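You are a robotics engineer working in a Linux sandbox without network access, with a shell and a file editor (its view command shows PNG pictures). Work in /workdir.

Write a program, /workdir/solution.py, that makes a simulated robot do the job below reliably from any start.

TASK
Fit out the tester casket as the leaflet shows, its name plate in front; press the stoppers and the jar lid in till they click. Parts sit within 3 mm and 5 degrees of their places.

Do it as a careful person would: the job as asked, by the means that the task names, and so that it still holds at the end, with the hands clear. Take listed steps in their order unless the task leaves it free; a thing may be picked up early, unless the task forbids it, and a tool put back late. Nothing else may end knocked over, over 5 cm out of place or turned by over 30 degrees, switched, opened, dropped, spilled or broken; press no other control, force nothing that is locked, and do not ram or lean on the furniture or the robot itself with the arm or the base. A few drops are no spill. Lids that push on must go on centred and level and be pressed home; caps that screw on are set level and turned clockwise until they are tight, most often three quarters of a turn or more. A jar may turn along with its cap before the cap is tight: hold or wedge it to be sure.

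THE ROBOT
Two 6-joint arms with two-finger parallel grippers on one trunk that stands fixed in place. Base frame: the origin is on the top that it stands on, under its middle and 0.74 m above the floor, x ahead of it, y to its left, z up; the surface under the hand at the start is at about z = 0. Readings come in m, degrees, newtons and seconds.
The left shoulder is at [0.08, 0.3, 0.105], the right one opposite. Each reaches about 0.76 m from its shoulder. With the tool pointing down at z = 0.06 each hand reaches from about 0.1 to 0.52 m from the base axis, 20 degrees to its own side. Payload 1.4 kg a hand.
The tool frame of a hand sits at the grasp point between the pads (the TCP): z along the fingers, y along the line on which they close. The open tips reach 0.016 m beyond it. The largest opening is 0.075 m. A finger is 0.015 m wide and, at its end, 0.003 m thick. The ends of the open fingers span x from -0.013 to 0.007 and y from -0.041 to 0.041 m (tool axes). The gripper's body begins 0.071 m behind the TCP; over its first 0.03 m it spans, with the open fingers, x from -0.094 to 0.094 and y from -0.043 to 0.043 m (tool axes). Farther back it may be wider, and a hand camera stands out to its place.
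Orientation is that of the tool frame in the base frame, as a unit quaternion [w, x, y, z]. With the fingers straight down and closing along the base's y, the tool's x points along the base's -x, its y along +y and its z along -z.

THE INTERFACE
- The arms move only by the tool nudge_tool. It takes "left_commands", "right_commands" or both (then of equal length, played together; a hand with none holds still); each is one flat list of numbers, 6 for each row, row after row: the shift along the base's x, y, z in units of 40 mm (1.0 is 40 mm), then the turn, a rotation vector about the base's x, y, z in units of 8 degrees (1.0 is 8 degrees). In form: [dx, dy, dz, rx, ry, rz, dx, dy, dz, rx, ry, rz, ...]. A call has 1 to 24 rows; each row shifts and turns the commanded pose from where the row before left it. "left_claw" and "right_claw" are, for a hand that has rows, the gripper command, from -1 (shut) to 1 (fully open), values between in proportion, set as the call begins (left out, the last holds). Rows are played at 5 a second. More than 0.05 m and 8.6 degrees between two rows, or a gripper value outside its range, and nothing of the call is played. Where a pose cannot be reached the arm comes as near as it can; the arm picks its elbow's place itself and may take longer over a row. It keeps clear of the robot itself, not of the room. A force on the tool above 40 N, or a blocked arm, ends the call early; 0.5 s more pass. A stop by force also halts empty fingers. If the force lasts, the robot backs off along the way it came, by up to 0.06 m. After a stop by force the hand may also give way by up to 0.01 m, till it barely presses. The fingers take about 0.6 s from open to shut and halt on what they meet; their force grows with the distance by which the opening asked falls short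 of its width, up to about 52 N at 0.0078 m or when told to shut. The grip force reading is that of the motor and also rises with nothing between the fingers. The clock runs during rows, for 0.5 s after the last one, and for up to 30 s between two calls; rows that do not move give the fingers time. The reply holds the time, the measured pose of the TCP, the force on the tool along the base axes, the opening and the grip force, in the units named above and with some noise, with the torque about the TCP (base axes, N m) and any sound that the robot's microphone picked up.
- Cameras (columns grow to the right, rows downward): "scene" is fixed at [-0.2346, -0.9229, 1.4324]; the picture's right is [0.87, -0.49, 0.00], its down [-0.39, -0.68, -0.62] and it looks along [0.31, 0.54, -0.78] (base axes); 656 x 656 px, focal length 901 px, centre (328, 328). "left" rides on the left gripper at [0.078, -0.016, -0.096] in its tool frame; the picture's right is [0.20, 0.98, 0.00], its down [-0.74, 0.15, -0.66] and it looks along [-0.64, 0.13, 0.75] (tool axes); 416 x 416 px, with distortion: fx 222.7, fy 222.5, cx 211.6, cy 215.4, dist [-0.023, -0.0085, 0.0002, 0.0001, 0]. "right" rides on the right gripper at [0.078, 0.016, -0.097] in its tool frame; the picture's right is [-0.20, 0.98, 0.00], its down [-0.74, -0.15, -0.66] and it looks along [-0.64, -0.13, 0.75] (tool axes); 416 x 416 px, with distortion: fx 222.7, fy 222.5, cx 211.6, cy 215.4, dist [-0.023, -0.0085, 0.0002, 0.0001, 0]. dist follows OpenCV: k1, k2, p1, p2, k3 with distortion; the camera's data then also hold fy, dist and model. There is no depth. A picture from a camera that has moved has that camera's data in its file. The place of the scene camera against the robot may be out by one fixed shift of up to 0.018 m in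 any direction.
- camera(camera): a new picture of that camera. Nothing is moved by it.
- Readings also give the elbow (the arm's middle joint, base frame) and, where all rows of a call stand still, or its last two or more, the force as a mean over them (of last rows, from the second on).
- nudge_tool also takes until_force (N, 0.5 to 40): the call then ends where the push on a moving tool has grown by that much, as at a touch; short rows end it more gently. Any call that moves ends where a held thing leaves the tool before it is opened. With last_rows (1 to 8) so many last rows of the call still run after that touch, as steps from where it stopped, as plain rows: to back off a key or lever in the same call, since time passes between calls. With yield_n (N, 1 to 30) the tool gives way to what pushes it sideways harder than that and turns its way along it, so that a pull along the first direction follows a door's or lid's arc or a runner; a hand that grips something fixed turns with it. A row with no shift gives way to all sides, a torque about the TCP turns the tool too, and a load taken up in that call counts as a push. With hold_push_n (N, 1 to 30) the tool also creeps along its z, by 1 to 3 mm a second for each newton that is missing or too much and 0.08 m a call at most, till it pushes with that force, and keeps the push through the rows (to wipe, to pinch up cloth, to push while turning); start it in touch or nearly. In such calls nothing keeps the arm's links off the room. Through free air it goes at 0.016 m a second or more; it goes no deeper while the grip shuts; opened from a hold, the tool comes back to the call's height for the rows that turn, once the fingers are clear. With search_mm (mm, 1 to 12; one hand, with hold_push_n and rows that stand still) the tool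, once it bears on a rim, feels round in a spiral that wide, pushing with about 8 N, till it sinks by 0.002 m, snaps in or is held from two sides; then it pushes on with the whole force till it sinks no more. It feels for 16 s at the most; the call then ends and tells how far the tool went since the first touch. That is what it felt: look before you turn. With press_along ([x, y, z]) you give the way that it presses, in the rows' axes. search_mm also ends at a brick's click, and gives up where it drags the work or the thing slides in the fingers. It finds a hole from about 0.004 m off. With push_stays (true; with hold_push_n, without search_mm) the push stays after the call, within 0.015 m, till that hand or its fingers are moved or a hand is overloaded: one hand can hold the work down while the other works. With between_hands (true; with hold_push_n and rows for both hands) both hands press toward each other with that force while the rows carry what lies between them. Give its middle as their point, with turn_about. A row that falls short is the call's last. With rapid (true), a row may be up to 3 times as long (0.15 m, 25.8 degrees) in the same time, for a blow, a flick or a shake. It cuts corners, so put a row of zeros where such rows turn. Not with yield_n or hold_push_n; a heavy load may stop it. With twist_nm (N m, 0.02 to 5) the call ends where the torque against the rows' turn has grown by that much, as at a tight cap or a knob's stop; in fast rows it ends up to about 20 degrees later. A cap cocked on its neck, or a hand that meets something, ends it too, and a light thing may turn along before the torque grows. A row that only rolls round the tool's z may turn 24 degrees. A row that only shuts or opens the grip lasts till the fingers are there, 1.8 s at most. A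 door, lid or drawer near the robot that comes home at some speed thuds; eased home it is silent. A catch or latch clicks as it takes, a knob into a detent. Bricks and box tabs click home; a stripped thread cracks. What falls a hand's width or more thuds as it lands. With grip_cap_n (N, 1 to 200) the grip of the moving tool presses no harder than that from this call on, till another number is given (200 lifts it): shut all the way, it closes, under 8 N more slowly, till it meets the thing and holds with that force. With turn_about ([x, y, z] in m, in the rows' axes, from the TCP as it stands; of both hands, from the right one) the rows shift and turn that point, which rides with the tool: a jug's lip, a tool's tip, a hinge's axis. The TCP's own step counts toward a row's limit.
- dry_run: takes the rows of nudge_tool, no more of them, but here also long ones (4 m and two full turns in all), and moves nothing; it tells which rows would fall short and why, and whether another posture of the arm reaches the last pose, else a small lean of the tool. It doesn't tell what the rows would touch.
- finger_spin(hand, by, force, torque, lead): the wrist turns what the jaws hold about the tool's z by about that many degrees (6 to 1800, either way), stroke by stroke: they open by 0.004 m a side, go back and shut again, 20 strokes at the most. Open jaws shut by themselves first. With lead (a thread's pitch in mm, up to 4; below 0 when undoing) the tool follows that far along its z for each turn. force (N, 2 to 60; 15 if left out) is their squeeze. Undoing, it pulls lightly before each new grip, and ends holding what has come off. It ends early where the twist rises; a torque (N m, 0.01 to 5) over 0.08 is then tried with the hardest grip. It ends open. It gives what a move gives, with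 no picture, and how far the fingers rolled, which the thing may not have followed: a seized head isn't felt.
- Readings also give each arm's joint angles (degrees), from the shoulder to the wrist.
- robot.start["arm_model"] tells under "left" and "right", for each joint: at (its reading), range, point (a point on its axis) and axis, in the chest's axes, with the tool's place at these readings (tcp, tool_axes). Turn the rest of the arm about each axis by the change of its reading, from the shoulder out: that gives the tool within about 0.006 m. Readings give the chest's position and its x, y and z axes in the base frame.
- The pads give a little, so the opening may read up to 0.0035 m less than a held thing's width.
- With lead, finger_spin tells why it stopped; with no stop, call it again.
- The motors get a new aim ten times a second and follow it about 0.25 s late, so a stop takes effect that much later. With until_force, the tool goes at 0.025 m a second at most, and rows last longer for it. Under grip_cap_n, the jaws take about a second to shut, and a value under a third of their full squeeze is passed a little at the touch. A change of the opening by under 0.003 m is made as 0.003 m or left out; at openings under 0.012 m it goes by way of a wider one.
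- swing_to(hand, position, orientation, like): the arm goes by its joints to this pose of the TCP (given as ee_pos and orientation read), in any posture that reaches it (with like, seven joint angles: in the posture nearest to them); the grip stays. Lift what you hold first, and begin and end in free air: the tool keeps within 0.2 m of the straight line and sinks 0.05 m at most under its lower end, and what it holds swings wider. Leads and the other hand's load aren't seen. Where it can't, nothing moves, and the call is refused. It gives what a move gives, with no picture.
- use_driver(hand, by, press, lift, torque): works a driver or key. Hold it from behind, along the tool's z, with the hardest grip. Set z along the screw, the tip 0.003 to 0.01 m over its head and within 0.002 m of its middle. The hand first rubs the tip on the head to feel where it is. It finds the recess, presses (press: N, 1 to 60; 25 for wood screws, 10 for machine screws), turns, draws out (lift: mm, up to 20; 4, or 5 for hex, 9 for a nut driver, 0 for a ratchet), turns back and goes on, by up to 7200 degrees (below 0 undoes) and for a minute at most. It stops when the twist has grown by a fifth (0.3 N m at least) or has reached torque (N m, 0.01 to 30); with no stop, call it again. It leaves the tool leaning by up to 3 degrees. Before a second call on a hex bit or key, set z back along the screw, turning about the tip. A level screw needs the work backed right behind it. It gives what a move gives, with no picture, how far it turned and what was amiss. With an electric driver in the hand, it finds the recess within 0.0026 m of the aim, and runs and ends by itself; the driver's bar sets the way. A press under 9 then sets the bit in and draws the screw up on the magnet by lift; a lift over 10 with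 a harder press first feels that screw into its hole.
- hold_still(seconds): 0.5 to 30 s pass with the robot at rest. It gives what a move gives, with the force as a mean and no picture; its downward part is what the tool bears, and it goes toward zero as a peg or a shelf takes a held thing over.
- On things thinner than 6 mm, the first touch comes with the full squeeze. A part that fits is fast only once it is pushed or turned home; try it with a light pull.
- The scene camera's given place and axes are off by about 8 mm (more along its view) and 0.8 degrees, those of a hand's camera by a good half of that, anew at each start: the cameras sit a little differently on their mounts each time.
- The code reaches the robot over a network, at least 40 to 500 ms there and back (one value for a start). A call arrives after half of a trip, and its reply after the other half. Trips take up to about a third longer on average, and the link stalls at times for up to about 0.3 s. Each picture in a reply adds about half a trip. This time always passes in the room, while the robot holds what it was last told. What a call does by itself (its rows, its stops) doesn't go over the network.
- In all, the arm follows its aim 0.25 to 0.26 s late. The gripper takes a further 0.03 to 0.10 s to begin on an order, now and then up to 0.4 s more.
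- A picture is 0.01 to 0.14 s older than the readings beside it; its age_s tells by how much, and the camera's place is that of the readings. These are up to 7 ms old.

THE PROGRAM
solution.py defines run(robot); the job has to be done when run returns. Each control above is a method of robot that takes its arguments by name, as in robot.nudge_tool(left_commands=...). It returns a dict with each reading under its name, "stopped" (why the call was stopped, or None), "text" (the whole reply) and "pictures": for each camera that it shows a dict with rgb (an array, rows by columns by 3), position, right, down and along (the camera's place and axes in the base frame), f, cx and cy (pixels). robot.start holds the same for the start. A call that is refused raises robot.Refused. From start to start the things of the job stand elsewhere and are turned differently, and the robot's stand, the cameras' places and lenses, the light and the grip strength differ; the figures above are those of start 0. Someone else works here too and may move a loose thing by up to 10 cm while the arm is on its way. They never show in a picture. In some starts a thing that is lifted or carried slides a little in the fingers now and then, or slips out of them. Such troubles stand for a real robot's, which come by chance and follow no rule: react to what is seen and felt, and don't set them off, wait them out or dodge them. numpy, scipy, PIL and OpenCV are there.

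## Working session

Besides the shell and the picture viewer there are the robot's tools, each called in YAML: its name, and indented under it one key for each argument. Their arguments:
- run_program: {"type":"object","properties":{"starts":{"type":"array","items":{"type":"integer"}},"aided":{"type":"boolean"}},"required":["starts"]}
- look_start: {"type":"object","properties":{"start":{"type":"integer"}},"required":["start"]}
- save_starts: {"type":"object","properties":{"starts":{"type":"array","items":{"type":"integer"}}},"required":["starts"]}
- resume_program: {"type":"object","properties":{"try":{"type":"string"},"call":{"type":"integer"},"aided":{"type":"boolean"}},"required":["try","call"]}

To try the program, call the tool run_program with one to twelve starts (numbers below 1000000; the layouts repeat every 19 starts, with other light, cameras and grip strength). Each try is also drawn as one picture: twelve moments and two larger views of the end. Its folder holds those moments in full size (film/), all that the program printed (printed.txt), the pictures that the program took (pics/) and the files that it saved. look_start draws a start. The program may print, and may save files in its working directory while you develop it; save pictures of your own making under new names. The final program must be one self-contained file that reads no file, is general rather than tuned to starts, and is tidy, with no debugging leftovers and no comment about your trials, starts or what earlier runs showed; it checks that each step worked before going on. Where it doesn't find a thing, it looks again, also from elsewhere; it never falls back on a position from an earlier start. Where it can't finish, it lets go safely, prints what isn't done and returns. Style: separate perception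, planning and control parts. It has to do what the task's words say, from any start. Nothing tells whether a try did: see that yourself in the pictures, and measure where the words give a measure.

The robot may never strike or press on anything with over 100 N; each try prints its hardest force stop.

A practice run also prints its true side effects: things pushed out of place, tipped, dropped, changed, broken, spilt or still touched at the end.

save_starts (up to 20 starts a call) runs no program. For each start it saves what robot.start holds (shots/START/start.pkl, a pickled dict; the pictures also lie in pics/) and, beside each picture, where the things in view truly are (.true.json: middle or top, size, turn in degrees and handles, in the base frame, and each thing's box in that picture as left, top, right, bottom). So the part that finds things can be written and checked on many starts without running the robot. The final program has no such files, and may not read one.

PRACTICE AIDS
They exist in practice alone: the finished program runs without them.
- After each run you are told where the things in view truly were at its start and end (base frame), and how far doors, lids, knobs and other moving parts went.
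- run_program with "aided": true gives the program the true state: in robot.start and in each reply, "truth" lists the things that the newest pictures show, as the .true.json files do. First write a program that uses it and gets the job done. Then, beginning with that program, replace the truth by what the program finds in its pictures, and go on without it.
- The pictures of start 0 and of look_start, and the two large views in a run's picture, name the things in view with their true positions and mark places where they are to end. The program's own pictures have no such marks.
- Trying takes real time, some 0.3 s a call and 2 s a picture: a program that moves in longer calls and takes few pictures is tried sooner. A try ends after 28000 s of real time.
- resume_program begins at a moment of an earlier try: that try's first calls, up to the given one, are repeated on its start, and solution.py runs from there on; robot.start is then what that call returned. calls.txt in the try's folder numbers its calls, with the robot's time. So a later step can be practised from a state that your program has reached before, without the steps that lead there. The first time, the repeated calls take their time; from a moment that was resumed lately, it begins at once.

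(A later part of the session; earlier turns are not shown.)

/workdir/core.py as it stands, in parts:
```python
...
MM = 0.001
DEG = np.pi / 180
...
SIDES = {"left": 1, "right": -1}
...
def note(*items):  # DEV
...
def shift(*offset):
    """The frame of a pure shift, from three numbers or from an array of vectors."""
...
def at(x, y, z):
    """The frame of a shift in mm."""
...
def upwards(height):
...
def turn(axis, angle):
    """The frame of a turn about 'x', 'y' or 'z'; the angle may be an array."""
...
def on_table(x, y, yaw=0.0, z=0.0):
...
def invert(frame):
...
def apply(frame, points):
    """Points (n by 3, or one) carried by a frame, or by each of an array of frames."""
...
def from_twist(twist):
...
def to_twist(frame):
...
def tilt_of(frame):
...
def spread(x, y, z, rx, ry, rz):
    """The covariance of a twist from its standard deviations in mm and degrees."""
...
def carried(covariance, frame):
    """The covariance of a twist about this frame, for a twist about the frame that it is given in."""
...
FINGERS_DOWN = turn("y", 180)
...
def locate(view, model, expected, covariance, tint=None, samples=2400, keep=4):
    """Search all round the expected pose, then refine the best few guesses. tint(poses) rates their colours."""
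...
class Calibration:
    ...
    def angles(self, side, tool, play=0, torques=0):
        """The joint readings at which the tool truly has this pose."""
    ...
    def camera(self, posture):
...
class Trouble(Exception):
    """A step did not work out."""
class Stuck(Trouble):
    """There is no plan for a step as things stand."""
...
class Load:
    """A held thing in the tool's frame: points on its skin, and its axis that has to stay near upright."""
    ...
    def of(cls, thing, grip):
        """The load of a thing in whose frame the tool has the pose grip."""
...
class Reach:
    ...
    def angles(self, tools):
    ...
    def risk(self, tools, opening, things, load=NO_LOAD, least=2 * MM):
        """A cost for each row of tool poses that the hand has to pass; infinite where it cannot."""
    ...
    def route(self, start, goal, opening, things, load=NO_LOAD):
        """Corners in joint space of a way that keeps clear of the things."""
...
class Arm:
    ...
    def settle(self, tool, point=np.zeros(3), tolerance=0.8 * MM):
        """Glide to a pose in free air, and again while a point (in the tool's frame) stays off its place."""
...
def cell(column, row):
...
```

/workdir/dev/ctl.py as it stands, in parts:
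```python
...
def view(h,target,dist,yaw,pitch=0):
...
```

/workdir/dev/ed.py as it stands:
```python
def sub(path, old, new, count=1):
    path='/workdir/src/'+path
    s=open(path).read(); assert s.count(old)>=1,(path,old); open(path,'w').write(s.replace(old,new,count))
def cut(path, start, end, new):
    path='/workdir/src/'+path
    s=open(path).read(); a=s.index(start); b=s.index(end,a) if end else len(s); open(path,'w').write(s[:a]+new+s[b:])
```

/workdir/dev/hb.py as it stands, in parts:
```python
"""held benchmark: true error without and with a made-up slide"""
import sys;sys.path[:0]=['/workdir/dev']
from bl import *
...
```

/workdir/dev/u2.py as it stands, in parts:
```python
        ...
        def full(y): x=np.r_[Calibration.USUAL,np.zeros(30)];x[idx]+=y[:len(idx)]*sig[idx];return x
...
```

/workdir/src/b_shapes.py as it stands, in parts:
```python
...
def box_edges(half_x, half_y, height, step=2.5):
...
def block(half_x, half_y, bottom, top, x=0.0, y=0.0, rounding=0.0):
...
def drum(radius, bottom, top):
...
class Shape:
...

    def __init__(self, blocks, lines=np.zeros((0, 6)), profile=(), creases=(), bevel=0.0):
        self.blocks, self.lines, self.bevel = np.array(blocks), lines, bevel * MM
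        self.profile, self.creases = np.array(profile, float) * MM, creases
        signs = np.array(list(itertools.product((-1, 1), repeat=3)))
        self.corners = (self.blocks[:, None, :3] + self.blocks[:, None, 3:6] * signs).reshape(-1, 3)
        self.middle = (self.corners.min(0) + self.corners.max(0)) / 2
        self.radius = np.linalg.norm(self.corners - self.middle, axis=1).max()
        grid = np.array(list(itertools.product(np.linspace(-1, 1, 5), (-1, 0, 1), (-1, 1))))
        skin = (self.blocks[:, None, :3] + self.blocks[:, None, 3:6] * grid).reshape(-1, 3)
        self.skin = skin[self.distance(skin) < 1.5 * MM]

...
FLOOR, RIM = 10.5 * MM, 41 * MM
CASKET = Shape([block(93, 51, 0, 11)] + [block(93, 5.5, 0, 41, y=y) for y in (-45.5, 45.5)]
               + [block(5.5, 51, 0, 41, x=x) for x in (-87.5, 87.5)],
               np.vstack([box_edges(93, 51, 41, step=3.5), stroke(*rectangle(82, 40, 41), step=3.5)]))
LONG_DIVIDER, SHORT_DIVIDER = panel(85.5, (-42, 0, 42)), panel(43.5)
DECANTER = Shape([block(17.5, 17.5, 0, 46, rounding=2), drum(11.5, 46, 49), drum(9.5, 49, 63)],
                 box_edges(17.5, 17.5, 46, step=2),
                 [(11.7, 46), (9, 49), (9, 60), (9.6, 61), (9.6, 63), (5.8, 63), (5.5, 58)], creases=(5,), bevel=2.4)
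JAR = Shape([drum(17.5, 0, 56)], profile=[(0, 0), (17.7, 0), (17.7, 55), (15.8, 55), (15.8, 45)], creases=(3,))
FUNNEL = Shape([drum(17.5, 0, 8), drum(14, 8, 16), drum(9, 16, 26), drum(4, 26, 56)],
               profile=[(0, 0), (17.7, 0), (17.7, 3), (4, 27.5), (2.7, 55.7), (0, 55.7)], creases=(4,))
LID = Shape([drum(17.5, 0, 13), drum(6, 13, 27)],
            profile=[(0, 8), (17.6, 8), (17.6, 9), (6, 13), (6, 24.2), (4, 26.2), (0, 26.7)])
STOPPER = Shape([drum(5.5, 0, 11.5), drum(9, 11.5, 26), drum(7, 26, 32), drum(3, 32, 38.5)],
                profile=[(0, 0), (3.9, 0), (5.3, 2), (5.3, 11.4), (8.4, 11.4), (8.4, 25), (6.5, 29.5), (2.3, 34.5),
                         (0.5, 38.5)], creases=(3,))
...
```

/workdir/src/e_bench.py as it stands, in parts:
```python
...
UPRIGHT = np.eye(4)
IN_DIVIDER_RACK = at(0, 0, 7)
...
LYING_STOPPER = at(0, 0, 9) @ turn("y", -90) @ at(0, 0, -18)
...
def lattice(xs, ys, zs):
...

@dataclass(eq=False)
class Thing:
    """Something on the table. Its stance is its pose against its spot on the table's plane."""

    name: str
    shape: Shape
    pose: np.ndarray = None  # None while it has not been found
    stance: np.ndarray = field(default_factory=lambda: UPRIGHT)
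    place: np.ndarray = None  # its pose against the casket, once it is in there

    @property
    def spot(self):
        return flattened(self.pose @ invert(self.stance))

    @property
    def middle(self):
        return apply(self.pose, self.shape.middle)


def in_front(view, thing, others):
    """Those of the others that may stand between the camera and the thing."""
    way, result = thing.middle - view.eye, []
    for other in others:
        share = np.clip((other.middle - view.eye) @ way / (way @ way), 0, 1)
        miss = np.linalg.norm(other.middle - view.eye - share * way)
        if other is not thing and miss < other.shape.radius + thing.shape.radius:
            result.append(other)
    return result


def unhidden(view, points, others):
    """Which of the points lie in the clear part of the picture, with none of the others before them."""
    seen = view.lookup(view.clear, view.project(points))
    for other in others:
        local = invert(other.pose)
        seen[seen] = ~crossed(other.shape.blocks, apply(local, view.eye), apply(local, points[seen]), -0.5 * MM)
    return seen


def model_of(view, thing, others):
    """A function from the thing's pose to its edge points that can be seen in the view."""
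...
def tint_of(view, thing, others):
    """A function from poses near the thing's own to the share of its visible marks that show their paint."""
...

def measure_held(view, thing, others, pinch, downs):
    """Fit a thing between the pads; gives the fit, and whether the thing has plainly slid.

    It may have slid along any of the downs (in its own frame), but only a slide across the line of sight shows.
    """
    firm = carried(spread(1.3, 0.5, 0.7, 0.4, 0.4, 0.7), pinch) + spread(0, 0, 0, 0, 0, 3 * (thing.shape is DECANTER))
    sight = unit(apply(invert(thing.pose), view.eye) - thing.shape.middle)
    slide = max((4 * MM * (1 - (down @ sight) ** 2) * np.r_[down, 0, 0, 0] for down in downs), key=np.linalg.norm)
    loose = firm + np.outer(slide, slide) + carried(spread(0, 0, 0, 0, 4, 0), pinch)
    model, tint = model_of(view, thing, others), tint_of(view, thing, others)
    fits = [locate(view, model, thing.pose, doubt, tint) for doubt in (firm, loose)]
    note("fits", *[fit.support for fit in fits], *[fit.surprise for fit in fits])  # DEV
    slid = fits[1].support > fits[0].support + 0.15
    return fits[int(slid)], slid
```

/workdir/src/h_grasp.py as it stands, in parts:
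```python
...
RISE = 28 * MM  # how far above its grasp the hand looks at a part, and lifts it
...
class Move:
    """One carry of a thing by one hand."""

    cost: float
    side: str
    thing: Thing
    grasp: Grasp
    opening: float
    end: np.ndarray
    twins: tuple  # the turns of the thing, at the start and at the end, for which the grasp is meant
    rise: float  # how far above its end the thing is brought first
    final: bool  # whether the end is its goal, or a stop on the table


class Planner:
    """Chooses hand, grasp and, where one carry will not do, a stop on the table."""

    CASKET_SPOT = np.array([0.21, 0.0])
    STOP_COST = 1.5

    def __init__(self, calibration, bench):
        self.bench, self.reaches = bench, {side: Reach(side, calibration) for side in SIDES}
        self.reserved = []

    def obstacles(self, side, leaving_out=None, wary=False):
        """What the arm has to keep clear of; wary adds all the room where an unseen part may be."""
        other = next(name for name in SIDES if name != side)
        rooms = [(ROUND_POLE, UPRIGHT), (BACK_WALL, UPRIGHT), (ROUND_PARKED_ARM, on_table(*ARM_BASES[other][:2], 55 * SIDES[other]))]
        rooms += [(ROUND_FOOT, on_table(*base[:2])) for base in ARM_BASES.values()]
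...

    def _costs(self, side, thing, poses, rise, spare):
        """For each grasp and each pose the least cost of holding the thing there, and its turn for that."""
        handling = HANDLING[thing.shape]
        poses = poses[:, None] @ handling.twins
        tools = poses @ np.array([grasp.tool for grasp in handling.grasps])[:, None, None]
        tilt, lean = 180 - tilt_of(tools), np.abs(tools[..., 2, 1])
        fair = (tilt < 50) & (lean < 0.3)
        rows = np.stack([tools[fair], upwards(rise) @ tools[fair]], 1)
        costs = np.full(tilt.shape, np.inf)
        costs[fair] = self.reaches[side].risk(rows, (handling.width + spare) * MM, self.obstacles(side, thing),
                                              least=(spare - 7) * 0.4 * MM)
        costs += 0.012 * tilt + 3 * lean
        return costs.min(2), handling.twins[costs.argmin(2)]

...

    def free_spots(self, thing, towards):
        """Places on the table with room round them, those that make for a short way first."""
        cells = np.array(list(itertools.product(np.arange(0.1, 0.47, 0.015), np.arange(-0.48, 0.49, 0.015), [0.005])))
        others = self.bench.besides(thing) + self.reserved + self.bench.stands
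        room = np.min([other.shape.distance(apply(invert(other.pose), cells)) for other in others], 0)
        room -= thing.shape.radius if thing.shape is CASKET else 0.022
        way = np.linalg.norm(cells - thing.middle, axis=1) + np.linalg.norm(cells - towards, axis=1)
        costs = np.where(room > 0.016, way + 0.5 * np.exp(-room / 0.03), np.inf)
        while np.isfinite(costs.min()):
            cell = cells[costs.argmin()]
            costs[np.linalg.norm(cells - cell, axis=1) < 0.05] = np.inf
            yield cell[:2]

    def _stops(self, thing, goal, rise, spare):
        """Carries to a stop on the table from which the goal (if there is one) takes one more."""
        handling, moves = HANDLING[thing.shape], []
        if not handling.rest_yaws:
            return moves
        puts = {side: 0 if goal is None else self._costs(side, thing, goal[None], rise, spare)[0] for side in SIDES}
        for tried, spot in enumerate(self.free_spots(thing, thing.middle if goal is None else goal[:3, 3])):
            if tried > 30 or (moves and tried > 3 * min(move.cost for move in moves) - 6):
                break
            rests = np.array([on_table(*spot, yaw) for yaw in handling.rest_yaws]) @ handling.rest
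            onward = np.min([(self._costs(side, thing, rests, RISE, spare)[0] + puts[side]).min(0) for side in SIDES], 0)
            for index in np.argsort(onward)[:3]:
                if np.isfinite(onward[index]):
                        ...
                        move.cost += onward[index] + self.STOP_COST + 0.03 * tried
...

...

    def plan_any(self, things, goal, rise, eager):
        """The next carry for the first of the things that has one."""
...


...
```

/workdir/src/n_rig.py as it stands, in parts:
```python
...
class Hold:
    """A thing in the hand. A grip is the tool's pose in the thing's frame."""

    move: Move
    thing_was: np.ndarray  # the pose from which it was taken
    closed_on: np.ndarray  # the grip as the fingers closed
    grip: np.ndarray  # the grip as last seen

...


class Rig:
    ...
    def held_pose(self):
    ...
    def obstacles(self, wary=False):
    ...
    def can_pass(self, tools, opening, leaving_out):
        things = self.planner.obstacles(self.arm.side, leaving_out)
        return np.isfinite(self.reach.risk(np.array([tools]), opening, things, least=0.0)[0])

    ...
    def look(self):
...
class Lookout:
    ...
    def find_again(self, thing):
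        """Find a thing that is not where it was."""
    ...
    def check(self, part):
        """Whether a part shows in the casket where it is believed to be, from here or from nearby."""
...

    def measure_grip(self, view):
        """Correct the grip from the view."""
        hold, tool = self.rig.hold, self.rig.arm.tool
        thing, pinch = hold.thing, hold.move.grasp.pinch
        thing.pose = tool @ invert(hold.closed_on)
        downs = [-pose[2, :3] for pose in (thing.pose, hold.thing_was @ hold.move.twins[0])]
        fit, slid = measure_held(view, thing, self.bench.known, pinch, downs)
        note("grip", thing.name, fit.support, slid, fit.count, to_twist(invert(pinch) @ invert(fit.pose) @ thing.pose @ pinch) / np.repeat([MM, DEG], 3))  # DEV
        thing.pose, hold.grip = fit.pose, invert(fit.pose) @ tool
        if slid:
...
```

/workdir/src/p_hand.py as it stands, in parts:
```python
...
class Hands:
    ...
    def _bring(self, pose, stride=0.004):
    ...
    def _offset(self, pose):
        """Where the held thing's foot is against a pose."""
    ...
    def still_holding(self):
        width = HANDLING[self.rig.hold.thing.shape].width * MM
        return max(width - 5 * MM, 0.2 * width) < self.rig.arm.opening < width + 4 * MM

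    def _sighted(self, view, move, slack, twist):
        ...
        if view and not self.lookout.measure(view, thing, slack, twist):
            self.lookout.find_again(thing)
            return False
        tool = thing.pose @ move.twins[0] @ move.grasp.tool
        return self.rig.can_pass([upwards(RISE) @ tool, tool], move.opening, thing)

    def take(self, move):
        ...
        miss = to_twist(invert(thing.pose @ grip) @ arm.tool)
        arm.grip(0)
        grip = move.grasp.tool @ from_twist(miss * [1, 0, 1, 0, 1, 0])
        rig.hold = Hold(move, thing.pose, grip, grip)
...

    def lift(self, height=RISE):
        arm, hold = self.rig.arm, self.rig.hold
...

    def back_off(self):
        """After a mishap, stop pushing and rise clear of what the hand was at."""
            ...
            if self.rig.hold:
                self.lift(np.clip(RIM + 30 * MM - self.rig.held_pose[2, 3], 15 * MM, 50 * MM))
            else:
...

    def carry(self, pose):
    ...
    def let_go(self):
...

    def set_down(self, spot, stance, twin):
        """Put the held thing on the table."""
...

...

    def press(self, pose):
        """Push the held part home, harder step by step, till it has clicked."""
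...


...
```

```bash
cd /workdir; cp -r src /tmp/src_ctx5; cat > /tmp/e.py <<'E'
import sys;sys.path.insert(0,'/workdir/dev')
from ed import *
sub('b_shapes.py','''block(17.5, 17.5, 0, 46, rounding=2), drum(11.5, 46, 49), drum(9.5, 49, 63)],
                 box_edges(17.5, 17.5, 46, step=2),''','''block(17.5, 17.5, 0, 45, rounding=2), drum(11.5, 45, 49), drum(9.5, 49, 63)],
                 box_edges(16.8, 16.8, 44.5, step=2),''')
sub('b_shapes.py','creases=(5,), bevel=2.4','creases=(5,), bevel=1.5')
cut('e_bench.py','def measure_held(',None,'''def measure_held(view, thing, others, pinch):
    """Fit a thing that is pinched at that frame of its own; a round neck lets it turn between the pads."""
    doubt = carried(spread(1.5, 0.5, 0.7, 0.4, 0.4, 0.7), pinch) + spread(0, 0, 0, 0, 0, 3 * (thing.shape is DECANTER))
    return locate(view, model_of(view, thing, others), thing.pose, doubt, tint_of(view, thing, others))
''')
sub('e_bench.py','''in there

''','''in there
    fallen: bool = False  # whether it came to rest by itself, so that its stance is known but roughly

''')
# ---------------- planner
cut('h_grasp.py','@dataclass\nclass Grasp','@dataclass\nclass Move','''@dataclass
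class Grasp:
    """A way to hold a part."""

    pinch: np.ndarray  # the tool's axes at the point between the pads, in the part's frame
    width: float
    bite: float  # how far that point is from the fingertips
    aside: float  # how far off it the open hand comes down, to get a finger in beside a neighbour
    cost: float

    @property
    def closed(self):
        return self.pinch @ shift(-1 * MM, 0, self.bite - 16 * MM)

    @property
    def tool(self):
        return self.closed @ shift(0, self.aside, 0)

    @property
    def tilt(self):
        return 180 - tilt_of(self.pinch)


def grasps(frame, width, bite, tilts, yaws=(0,), asides=(0,), cost=0.0):
    """Grasps (sizes in mm) from above the frame, with the camera on its -x side; a tilt lowers the camera."""
    return [Grasp(frame @ turn("z", yaw) @ turn("y", -tilt) @ FINGERS_DOWN, width * MM, bite * MM, aside * MM, cost)
            for yaw in yaws for tilt in tilts for aside in asides]


@dataclass
class Handling:
    """How a kind of part is held and put down."""

    grasps: list
    period: float  # the turn about its z after which it is the same again
    rests: list  # the stances in which it may be put aside, the best first, and the turns to try for each
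    weight: float = 0.0  # newtons

    @property
    def twins(self):
        return turn("z", np.arange(0, 360, self.period))


def leaning(radius, angle):
    """The stance of a round foot on its rim, from which it falls upright."""
    return at(radius, 0, 0) @ turn("y", angle) @ at(-radius, 0, 0)


def lying(radius, height):
    return at(0, 0, radius) @ turn("y", -90) @ at(0, 0, -height / 2)


TILTS, ACROSS, ALL_ROUND = (-15, 0, 15, 30, 42), (-120, -105, -90, -75, -60, 75, 90, 105, 120), range(-180, 180, 15)
ANY_WAY = range(0, 360, 20)
HANDLING = {
    CASKET: Handling([grasp for side in (1, -1) for x, y, yaws, cost in ((87.5, 0, (90, 270), 0.5), (-21, 45.5, (0, 180), 0),
                                                                         (0, 45.5, (0, 180), 0), (21, 45.5, (0, 180), 0))
                      for grasp in grasps(at(x * side, y * side, 30), 11, 9, (0, 15, 30), yaws, cost=cost)],
                     360, [(UPRIGHT, range(0, 360, 45))], weight=6.0),
    LONG_DIVIDER: Handling(grasps(at(-21, 0, 23), 4, 7, (-10, 0, 15, 30)), 180, [(UPRIGHT, range(0, 180, 30))]),
    SHORT_DIVIDER: Handling(grasps(at(-22, 0, 24), 4, 6, (-10, 0, 15, 30)) + grasps(at(18, 0, 24), 4, 6, (0, 15, 30), cost=0.5),
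                            180, [(UPRIGHT, range(0, 180, 30))]),
    DECANTER: Handling(grasps(at(0, 0, 56), 18.6, 5, TILTS, range(0, 90, 15))
                       + grasps(at(0, 0, 56), 18.6, 5, (-55, -45, -30, 60, 90), range(0, 90, 30), cost=2)
                       + grasps(at(0, 0, 34), 35, 7, range(-105, 106, 15), cost=2)
                       + grasps(at(0, 0, 11) @ turn("y", 180), 35, 7, range(-60, 61, 15), cost=2),
                       90, [(UPRIGHT, (0, 30, 60)), (leaning(17.5, 15), ANY_WAY), (lying(17.5, 50), ANY_WAY)], weight=0.7),
    JAR: Handling(grasps(at(0, 0, 47), 35.4, 7, TILTS) + grasps(at(0, 0, 42), 35.4, 5, range(-105, 106, 15), cost=2)
                  + grasps(at(0, 0, 11) @ turn("y", 180), 35.4, 5, range(-60, 61, 15), cost=2),
                  15, [(UPRIGHT, (0,)), (leaning(17.5, 15), ANY_WAY), (lying(17.5, 56), ANY_WAY)], weight=0.5),
    FUNNEL: Handling(grasps(at(0, 0, 45), 6.3, 7, TILTS) + grasps(at(0, 0, 38), 7, 4, (-75, -60, -45, -30, 60, 90), cost=2),
                     15, [(UPRIGHT, (0,)), (leaning(17.5, 25), ANY_WAY)]),
    LID: Handling(grasps(at(0, 0, 20), 12, 5, TILTS[:-1]) + grasps(at(0, 0, 8), 35, 4, ALL_ROUND, cost=2),
                  15, [(UPRIGHT, (0,)), (leaning(15, 35), ANY_WAY)]),
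    STOPPER: Handling(grasps(at(0, 0, 18), 17.6, 4.5, (-45, *ACROSS)) + grasps(at(0, 0, 21), 17.6, 5, (-15, 0, 15))
                      + grasps(at(0, 0, 18), 17.6, 3.5, (-30, 30, 50, -135, 135, -155, 155, 180), cost=1.5)
                      + grasps(at(0, 0, 18), 17.6, 4.5, ACROSS, asides=(-4.5, 4.5), cost=1)
                      + grasps(at(0, 0, 4), 10.6, 4, (-90, -105, -120, 105, 120), cost=1.5)
                      + grasps(at(0, 0, 19) @ turn("x", 90), 37, 4.5, (-15, 0, 15), (0, 180), cost=3),
                      15, [(LYING_STOPPER, ANY_WAY), (UPRIGHT, (0,))]),
}


''')
sub('h_grasp.py','''    final: bool  # whether the end is its goal, or a stop on the table
''','''    stance: np.ndarray = None  # its stance at the end, if that is a stop on the table and not its goal
''')
cut('h_grasp.py','    def _costs(','    def free_spots','''    def _costs(self, side, thing, poses, rise, spare, choice=None):
        """For each grasp and each pose the least cost of holding the thing there, and its turn for that."""
        handling = HANDLING[thing.shape]
        choice = choice or handling.grasps
        tools = poses[:, None] @ handling.twins @ np.array([grasp.tool for grasp in choice])[:, None, None]
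        tilt, lean = 180 - tilt_of(tools), np.abs(tools[..., 2, 1])
        costs, widths = np.full(tilt.shape, np.inf), np.array([grasp.width for grasp in choice])
        for width in set(widths):
            fair = (tilt < 50) & (lean < 0.3 + 0.2 * thing.fallen) & (widths == width)[:, None, None]
            rows = np.stack([tools[fair], upwards(rise) @ tools[fair]], 1)
            costs[fair] = self.reaches[side].risk(rows, width + spare, self.obstacles(side, thing), least=0.4 * (spare - 7 * MM))
        costs += 0.012 * tilt + 3 * lean
        return costs.min(2), handling.twins[costs.argmin(2)]

    def _picks(self, thing, spare):
        """For each hand, the grasps in which it can take the thing: with their cost and the thing's turn."""
        picks = {}
        for side in SIDES:
            costs, twins = self._costs(side, thing, thing.pose[None], RISE, spare)
            picks[side] = [(grasp, cost + grasp.cost, twin) for grasp, cost, twin
                           in zip(HANDLING[thing.shape].grasps, costs[:, 0], twins[:, 0]) if np.isfinite(cost)]
        return {side: found for side, found in picks.items() if found}

    def _moves(self, thing, picks, ends, rise, spare, stance=None):
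        """All single carries to one of the ends, by cost."""
        moves = []
        for side, found in picks.items():
            puts, twins = self._costs(side, thing, ends, rise, spare, [grasp for grasp, _, _ in found])
            for index, end in np.argwhere(np.isfinite(puts)):
                grasp, cost, twin = found[index]
                moves.append(Move(cost + puts[index, end], side, thing, grasp, max(grasp.width + spare, 13 * MM),
                                  ends[end], (twin, twins[index, end]), rise, stance))
        return sorted(moves, key=lambda move: move.cost)

    def regrip(self, thing):
        """The most upright grasp of a part where it is, for pressing on it."""
        for spare in self.SPARES:
            moves = [move for move in self._moves(thing, self._picks(thing, spare), thing.pose[None], RISE, spare)
                     if move.grasp.cost == 0 and move.grasp.tilt < 20]
            if moves:
                return min(moves, key=lambda move: move.cost + 0.1 * move.grasp.tilt)
        raise Stuck(f"no way to press the {thing.name}")

''')
sub('h_grasp.py','''    STOP_COST = 1.5
''','''    STOP_COST = 1.5
    SPARES = (13 * MM, 7 * MM)  # how much wider than a part the fingers open: as a rule, and where room is short
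''')
sub('h_grasp.py','room -= thing.shape.radius if thing.shape is CASKET else 0.022','room -= thing.shape.radius if thing.shape.radius > 0.045 else 0.022')
cut('h_grasp.py','    def _stops(','    def plan_any','''    def _onward(self, thing, rests, goal, rise, spare):
        """For each pose of rest, the least cost of one more carry: to the goal, or else just away."""
        grasps, costs = HANDLING[thing.shape].grasps, []
        for side in SIDES:
            puts = np.array([grasp.cost for grasp in grasps])
            puts = puts if goal is None else puts + self._costs(side, thing, goal[None], rise, spare)[0][:, 0]
            choice = [grasp for grasp, cost in zip(grasps, puts) if np.isfinite(cost)]
            if choice:
                costs.append(self._costs(side, thing, rests, RISE, spare, choice)[0] + puts[np.isfinite(puts), None])
        return np.vstack([np.full(len(rests), np.inf), *costs]).min(0)

    def _stops(self, thing, picks, goal, rise, spare):
        """Carries to a stop on the table, in the best stance that can be had."""
        moves = []
        for rank, (stance, yaws) in enumerate(HANDLING[thing.shape].rests if picks else ()):
            for tried, spot in enumerate(self.free_spots(thing, thing.middle if goal is None else goal[:3, 3])):
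                if tried > 30 or (moves and tried > min(3 * min(move.cost for move in moves) - 6, 12)):
                    break
                rests = np.array([on_table(*spot, yaw) for yaw in yaws]) @ stance
                carries = self._moves(thing, picks, rests, RISE, spare, stance)
                onward = self._onward(thing, rests, None if rank else goal, rise, spare) if carries else ()
                for rest, cost in zip(rests, onward):
                    for move in [move for move in carries if np.isfinite(cost) and (move.end == rest).all()][:2]:
                        move.cost += cost + self.STOP_COST + 0.03 * tried
                        moves.append(move)
            if moves:
                break
        return moves

    def _passable(self, move):
        reach, tool = self.reaches[move.side], move.grasp.closed
        poses = np.array([upwards(RISE) @ move.thing.pose, upwards(move.rise) @ move.end])
        ends = reach.angles(poses @ np.array(move.twins) @ tool)
        try:
            reach.route(*ends, move.grasp.width, self.obstacles(move.side, move.thing), Load.of(move.thing, tool))
        except Stuck:
            return False
        return True

    def plan(self, thing, goal=None, rise=RISE, eager=False):
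        """The next carry on the thing's way to the goal, or just out of the way. Eager spares a stop if it can."""
        for spare in self.SPARES:
            picks, moves = self._picks(thing, spare), []
            if goal is not None and not thing.fallen:
                moves = [move for move in self._moves(thing, picks, goal[None], rise, spare) if move.grasp.cost < 1]
            if not moves or moves[0].cost > (8 if eager or thing.stance is IN_DIVIDER_RACK else 3):
                moves += self._stops(thing, picks, goal, rise, spare)
            move = next(filter(self._passable, sorted(moves, key=lambda move: move.cost)[:8]), None)
            if move:
                return move
        raise Stuck(f"no way to carry the {thing.name}")

    def put_away(self, move):
        """The rest of a carry that is given up: to a stop on the table."""
        moves = self._stops(move.thing, {move.side: [(move.grasp, 0.0, move.twins[0])]}, None, RISE, self.SPARES[0])
        if not moves:
            raise Stuck(f"no place to put the {move.thing.name} down")
        return min(moves, key=lambda move: move.cost)

''')
# ---------------- rig
sub('n_rig.py','    thing_was: np.ndarray  # the pose from which it was taken\n','')
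cut('n_rig.py','    def measure_grip(',None,'''    def measure_grip(self, view):
        """Correct the grip from the view."""
        hold, tool = self.rig.hold, self.rig.arm.tool
        thing, pinch = hold.thing, hold.move.grasp.pinch
        thing.pose = tool @ invert(hold.closed_on)
        fit = measure_held(view, thing, self.bench.known, pinch)
        note("grip", thing.name, fit.support, fit.tint, fit.count, to_twist(invert(pinch) @ invert(fit.pose) @ thing.pose @ pinch) / np.repeat([MM, DEG], 3))  # DEV
        thing.pose, hold.grip = fit.pose, invert(fit.pose) @ tool
''')
sub('n_rig.py','least=0.0)[0])','least=-MM)[0])')
# ---------------- hands
cut('p_hand.py','    TRIES = ','    def __init__','''    SCATTER = lattice(np.arange(-4, 4.1, 0.5), np.arange(-4, 4.1, 0.5), [0])  # where an opening may truly be
    WIGGLES = (0, 0, 0, 2, -2, 0, -2, 2)  # the turn for each try to find it

''')
sub('p_hand.py','width = HANDLING[self.rig.hold.thing.shape].width * MM','width = self.rig.hold.move.grasp.width')
sub('p_hand.py','''            self.lookout.find_again(thing)
            return False
        tool =''','''            if thing.place is None or not self.lookout.check(thing):
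                self.lookout.find_again(thing)
            return False
        tool =''')
cut('p_hand.py','        arm.grip(0)\n','    def lift','''        note("took", thing.name, miss / np.repeat([MM, DEG], 3))  # DEV
        if np.linalg.norm(miss[:3]) > 4.5 * MM:
            self.back_off()
            return False
        arm.grip(0)
        grip = move.grasp.closed @ from_twist(miss * [1, 0, 1, 0, 1, 0])
        rig.hold = Hold(move, grip, grip)
        note("width", arm.opening / MM)  # DEV
        if not self.still_holding():
            self.let_go()
        return rig.hold is not None

''')
sub('p_hand.py','RIM + 30 * MM - self.rig.held_pose[2, 3], 15 * MM','RIM + 20 * MM - self.rig.held_pose[2, 3], 15 * MM')
cut('p_hand.py','    def set_down(','    def press(','''    def set_down(self, move):
        """Put the held thing on the table at the move's end."""
        thing, pose = move.thing, move.end @ move.twins[1]
        self.carry(upwards(RISE) @ pose)
        self.lookout.measure_grip(self.rig.look())
        self._bring(upwards(6 * MM) @ pose, 0.007)
        self._bring(upwards(-3 * MM) @ pose, 0.002)
        off = apply(self.rig.held_pose, thing.shape.middle) - apply(pose, thing.shape.middle)
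        note("set down", thing.name, off / MM)  # DEV
        self.let_go()
        thing.pose, thing.stance, thing.fallen = shift(off * [1, 1, 0]) @ move.end, move.stance, False

    def _probe(self, aim, mouth, depth):
        """From just over a mouth that lies so far above the aim, lower the held part by up to the depth; gives how deep it got."""
        grip = self.rig.hold.grip
        self.rig.arm.settle(upwards(mouth + 3 * MM) @ aim @ grip, invert(grip)[:3, 3], 0.6 * MM)
        self._bring(upwards(mouth - depth) @ aim, 0.002)
        return mouth - self._offset(aim)[2]

    def _rise_from_rim(self, aim, mouth, depth):
        """The part bears on a rim at what seems that depth, which tells how high it sits between the pads."""
        hold = self.rig.hold
        hold.grip, hold.closed_on = upwards(1 * MM - depth) @ hold.grip, upwards(1 * MM - depth) @ hold.closed_on
        self._bring(upwards(mouth + 5 * MM) @ aim)

    def _aims(self, pose):
        """Where to try for an opening: each time where it most likely is, given where the part has missed it."""

        def catch(place):
            return np.exp(-((self.SCATTER - place) ** 2).sum(-1) / (1.4 * MM) ** 2)

        belief = catch(0) ** 0.4
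        for wiggle in self.WIGGLES:
            yield pose @ shift(self.SCATTER[(catch(self.SCATTER[:, None]) @ belief).argmax()]) @ turn("z", wiggle)
            belief = belief * (1 - 0.9 * catch(self._offset(pose) * [1, 1, 0]))
        raise Trouble(f"the {self.rig.hold.thing.name} did not go in")

    def seat(self, pose):
        """Stand the held part in its cell."""
        for aim in self._aims(pose):
            depth = self._probe(aim, RIM - FLOOR, 9 * MM)
            note("entered", self._offset(pose) / MM, depth / MM)  # DEV
            if depth > 4.5 * MM:
                break
            self._rise_from_rim(aim, RIM - FLOOR, depth)
        for beyond in (1.5, 4, 8):
            self._bring(upwards(-beyond * MM) @ aim)
            note("seated", self._offset(pose) / MM)  # DEV
            if self._offset(pose)[2] < max(beyond - 1, 1.5) * MM:
                return
        raise Trouble(f"the {self.rig.hold.thing.name} did not reach the floor")

    def plug(self, pose, mouth, beside):
        """Feel how high the rim is, that far beside the opening, then set the held plug into it."""
        rig, reach = self.rig, self.rig.reach
        aims = pose @ turn("z", np.arange(0, 360, 45)) @ shift(beside, 0, 0) @ turn("z", -np.arange(0, 360, 45))
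        tools = upwards(mouth) @ aims @ rig.hold.grip
        aim = aims[reach.risk(tools[:, None], rig.arm.opening, rig.obstacles(), least=-0.01).argmin()]
        depth = self._probe(aim, mouth, 4.5 * MM)
        note("rim", self._offset(pose) / MM, depth / MM)  # DEV
        self._rise_from_rim(aim, mouth, depth)
        for aim in self._aims(pose):
            depth = self._probe(aim, mouth, 7 * MM)
            note("entered", self._offset(pose) / MM, depth / MM)  # DEV
            if depth > 3 * MM:
                return
            self._bring(upwards(mouth + 5 * MM) @ aim)

''')
E
python3 /tmp/e.py
```

```text
(no output)
```

```bash
cd /workdir && ls -la && wc -l src/* && cat build.py
```

```text
total 284
drwxr-xr-x 11 agent agent   4096 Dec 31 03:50 .
drwxr-xr-x 22 root  root    4096 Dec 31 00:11 ..
drwxr-xr-x  2 agent agent   4096 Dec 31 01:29 __pycache__
drwxr-xr-x  2 agent agent   4096 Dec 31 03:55 bench
-rw-r--r--  1 agent agent    555 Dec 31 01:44 build.py
-rw-r--r--  1 agent agent 110663 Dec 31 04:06 core.py
drwxr-xr-x  3 agent agent   4096 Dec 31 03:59 dev
-rw-r--r--  1 agent agent    732 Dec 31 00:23 mont.py
drwxr-xr-x  2 agent agent   4096 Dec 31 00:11 pics
drwxr-xr-x 31 agent agent   4096 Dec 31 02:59 runs
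drwxr-xr-x 21 agent agent   4096 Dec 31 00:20 shots
-rw-r--r--  1 agent agent 110754 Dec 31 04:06 solution.py
drwxr-xr-x  2 agent agent   4096 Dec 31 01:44 src
drwxr-xr-x  3 agent agent   4096 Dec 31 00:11 start0
drwxr-xr-x  2 agent agent   4096 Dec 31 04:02 v
   195 src/a_base.py
   170 src/b_shapes.py
   184 src/c_vision.py
   124 src/d_calib.py
   132 src/e_bench.py
   226 src/f_find.py
   132 src/g_plan.py
   263 src/h_grasp.py
   151 src/m_arm.py
   269 src/n_rig.py
   257 src/p_hand.py
   210 src/q_job.py
  2313 total
import glob,sys
txt='\n\n'.join(open(f).read().rstrip()+'\n' for f in sorted(glob.glob('/workdir/src/*.py')))
open('/workdir/core.py','w').write(txt)
if 'final' in sys.argv:
    import re
    out=''.join(l for l in txt.splitlines(True) if not l.rstrip().endswith('# DEV'))
    out=re.sub(r'\n{4,}','\n\n\n',out)
else:
    # development build: the same code plus logging and recording
    out=txt+'\n\nimport sys;sys.path.insert(0,"/workdir/dev")\nimport devrun\nrun=devrun.wrap(globals(),%r)\n'%(sys.argv[1:],)
open('/workdir/solution.py','w').write(out)
```

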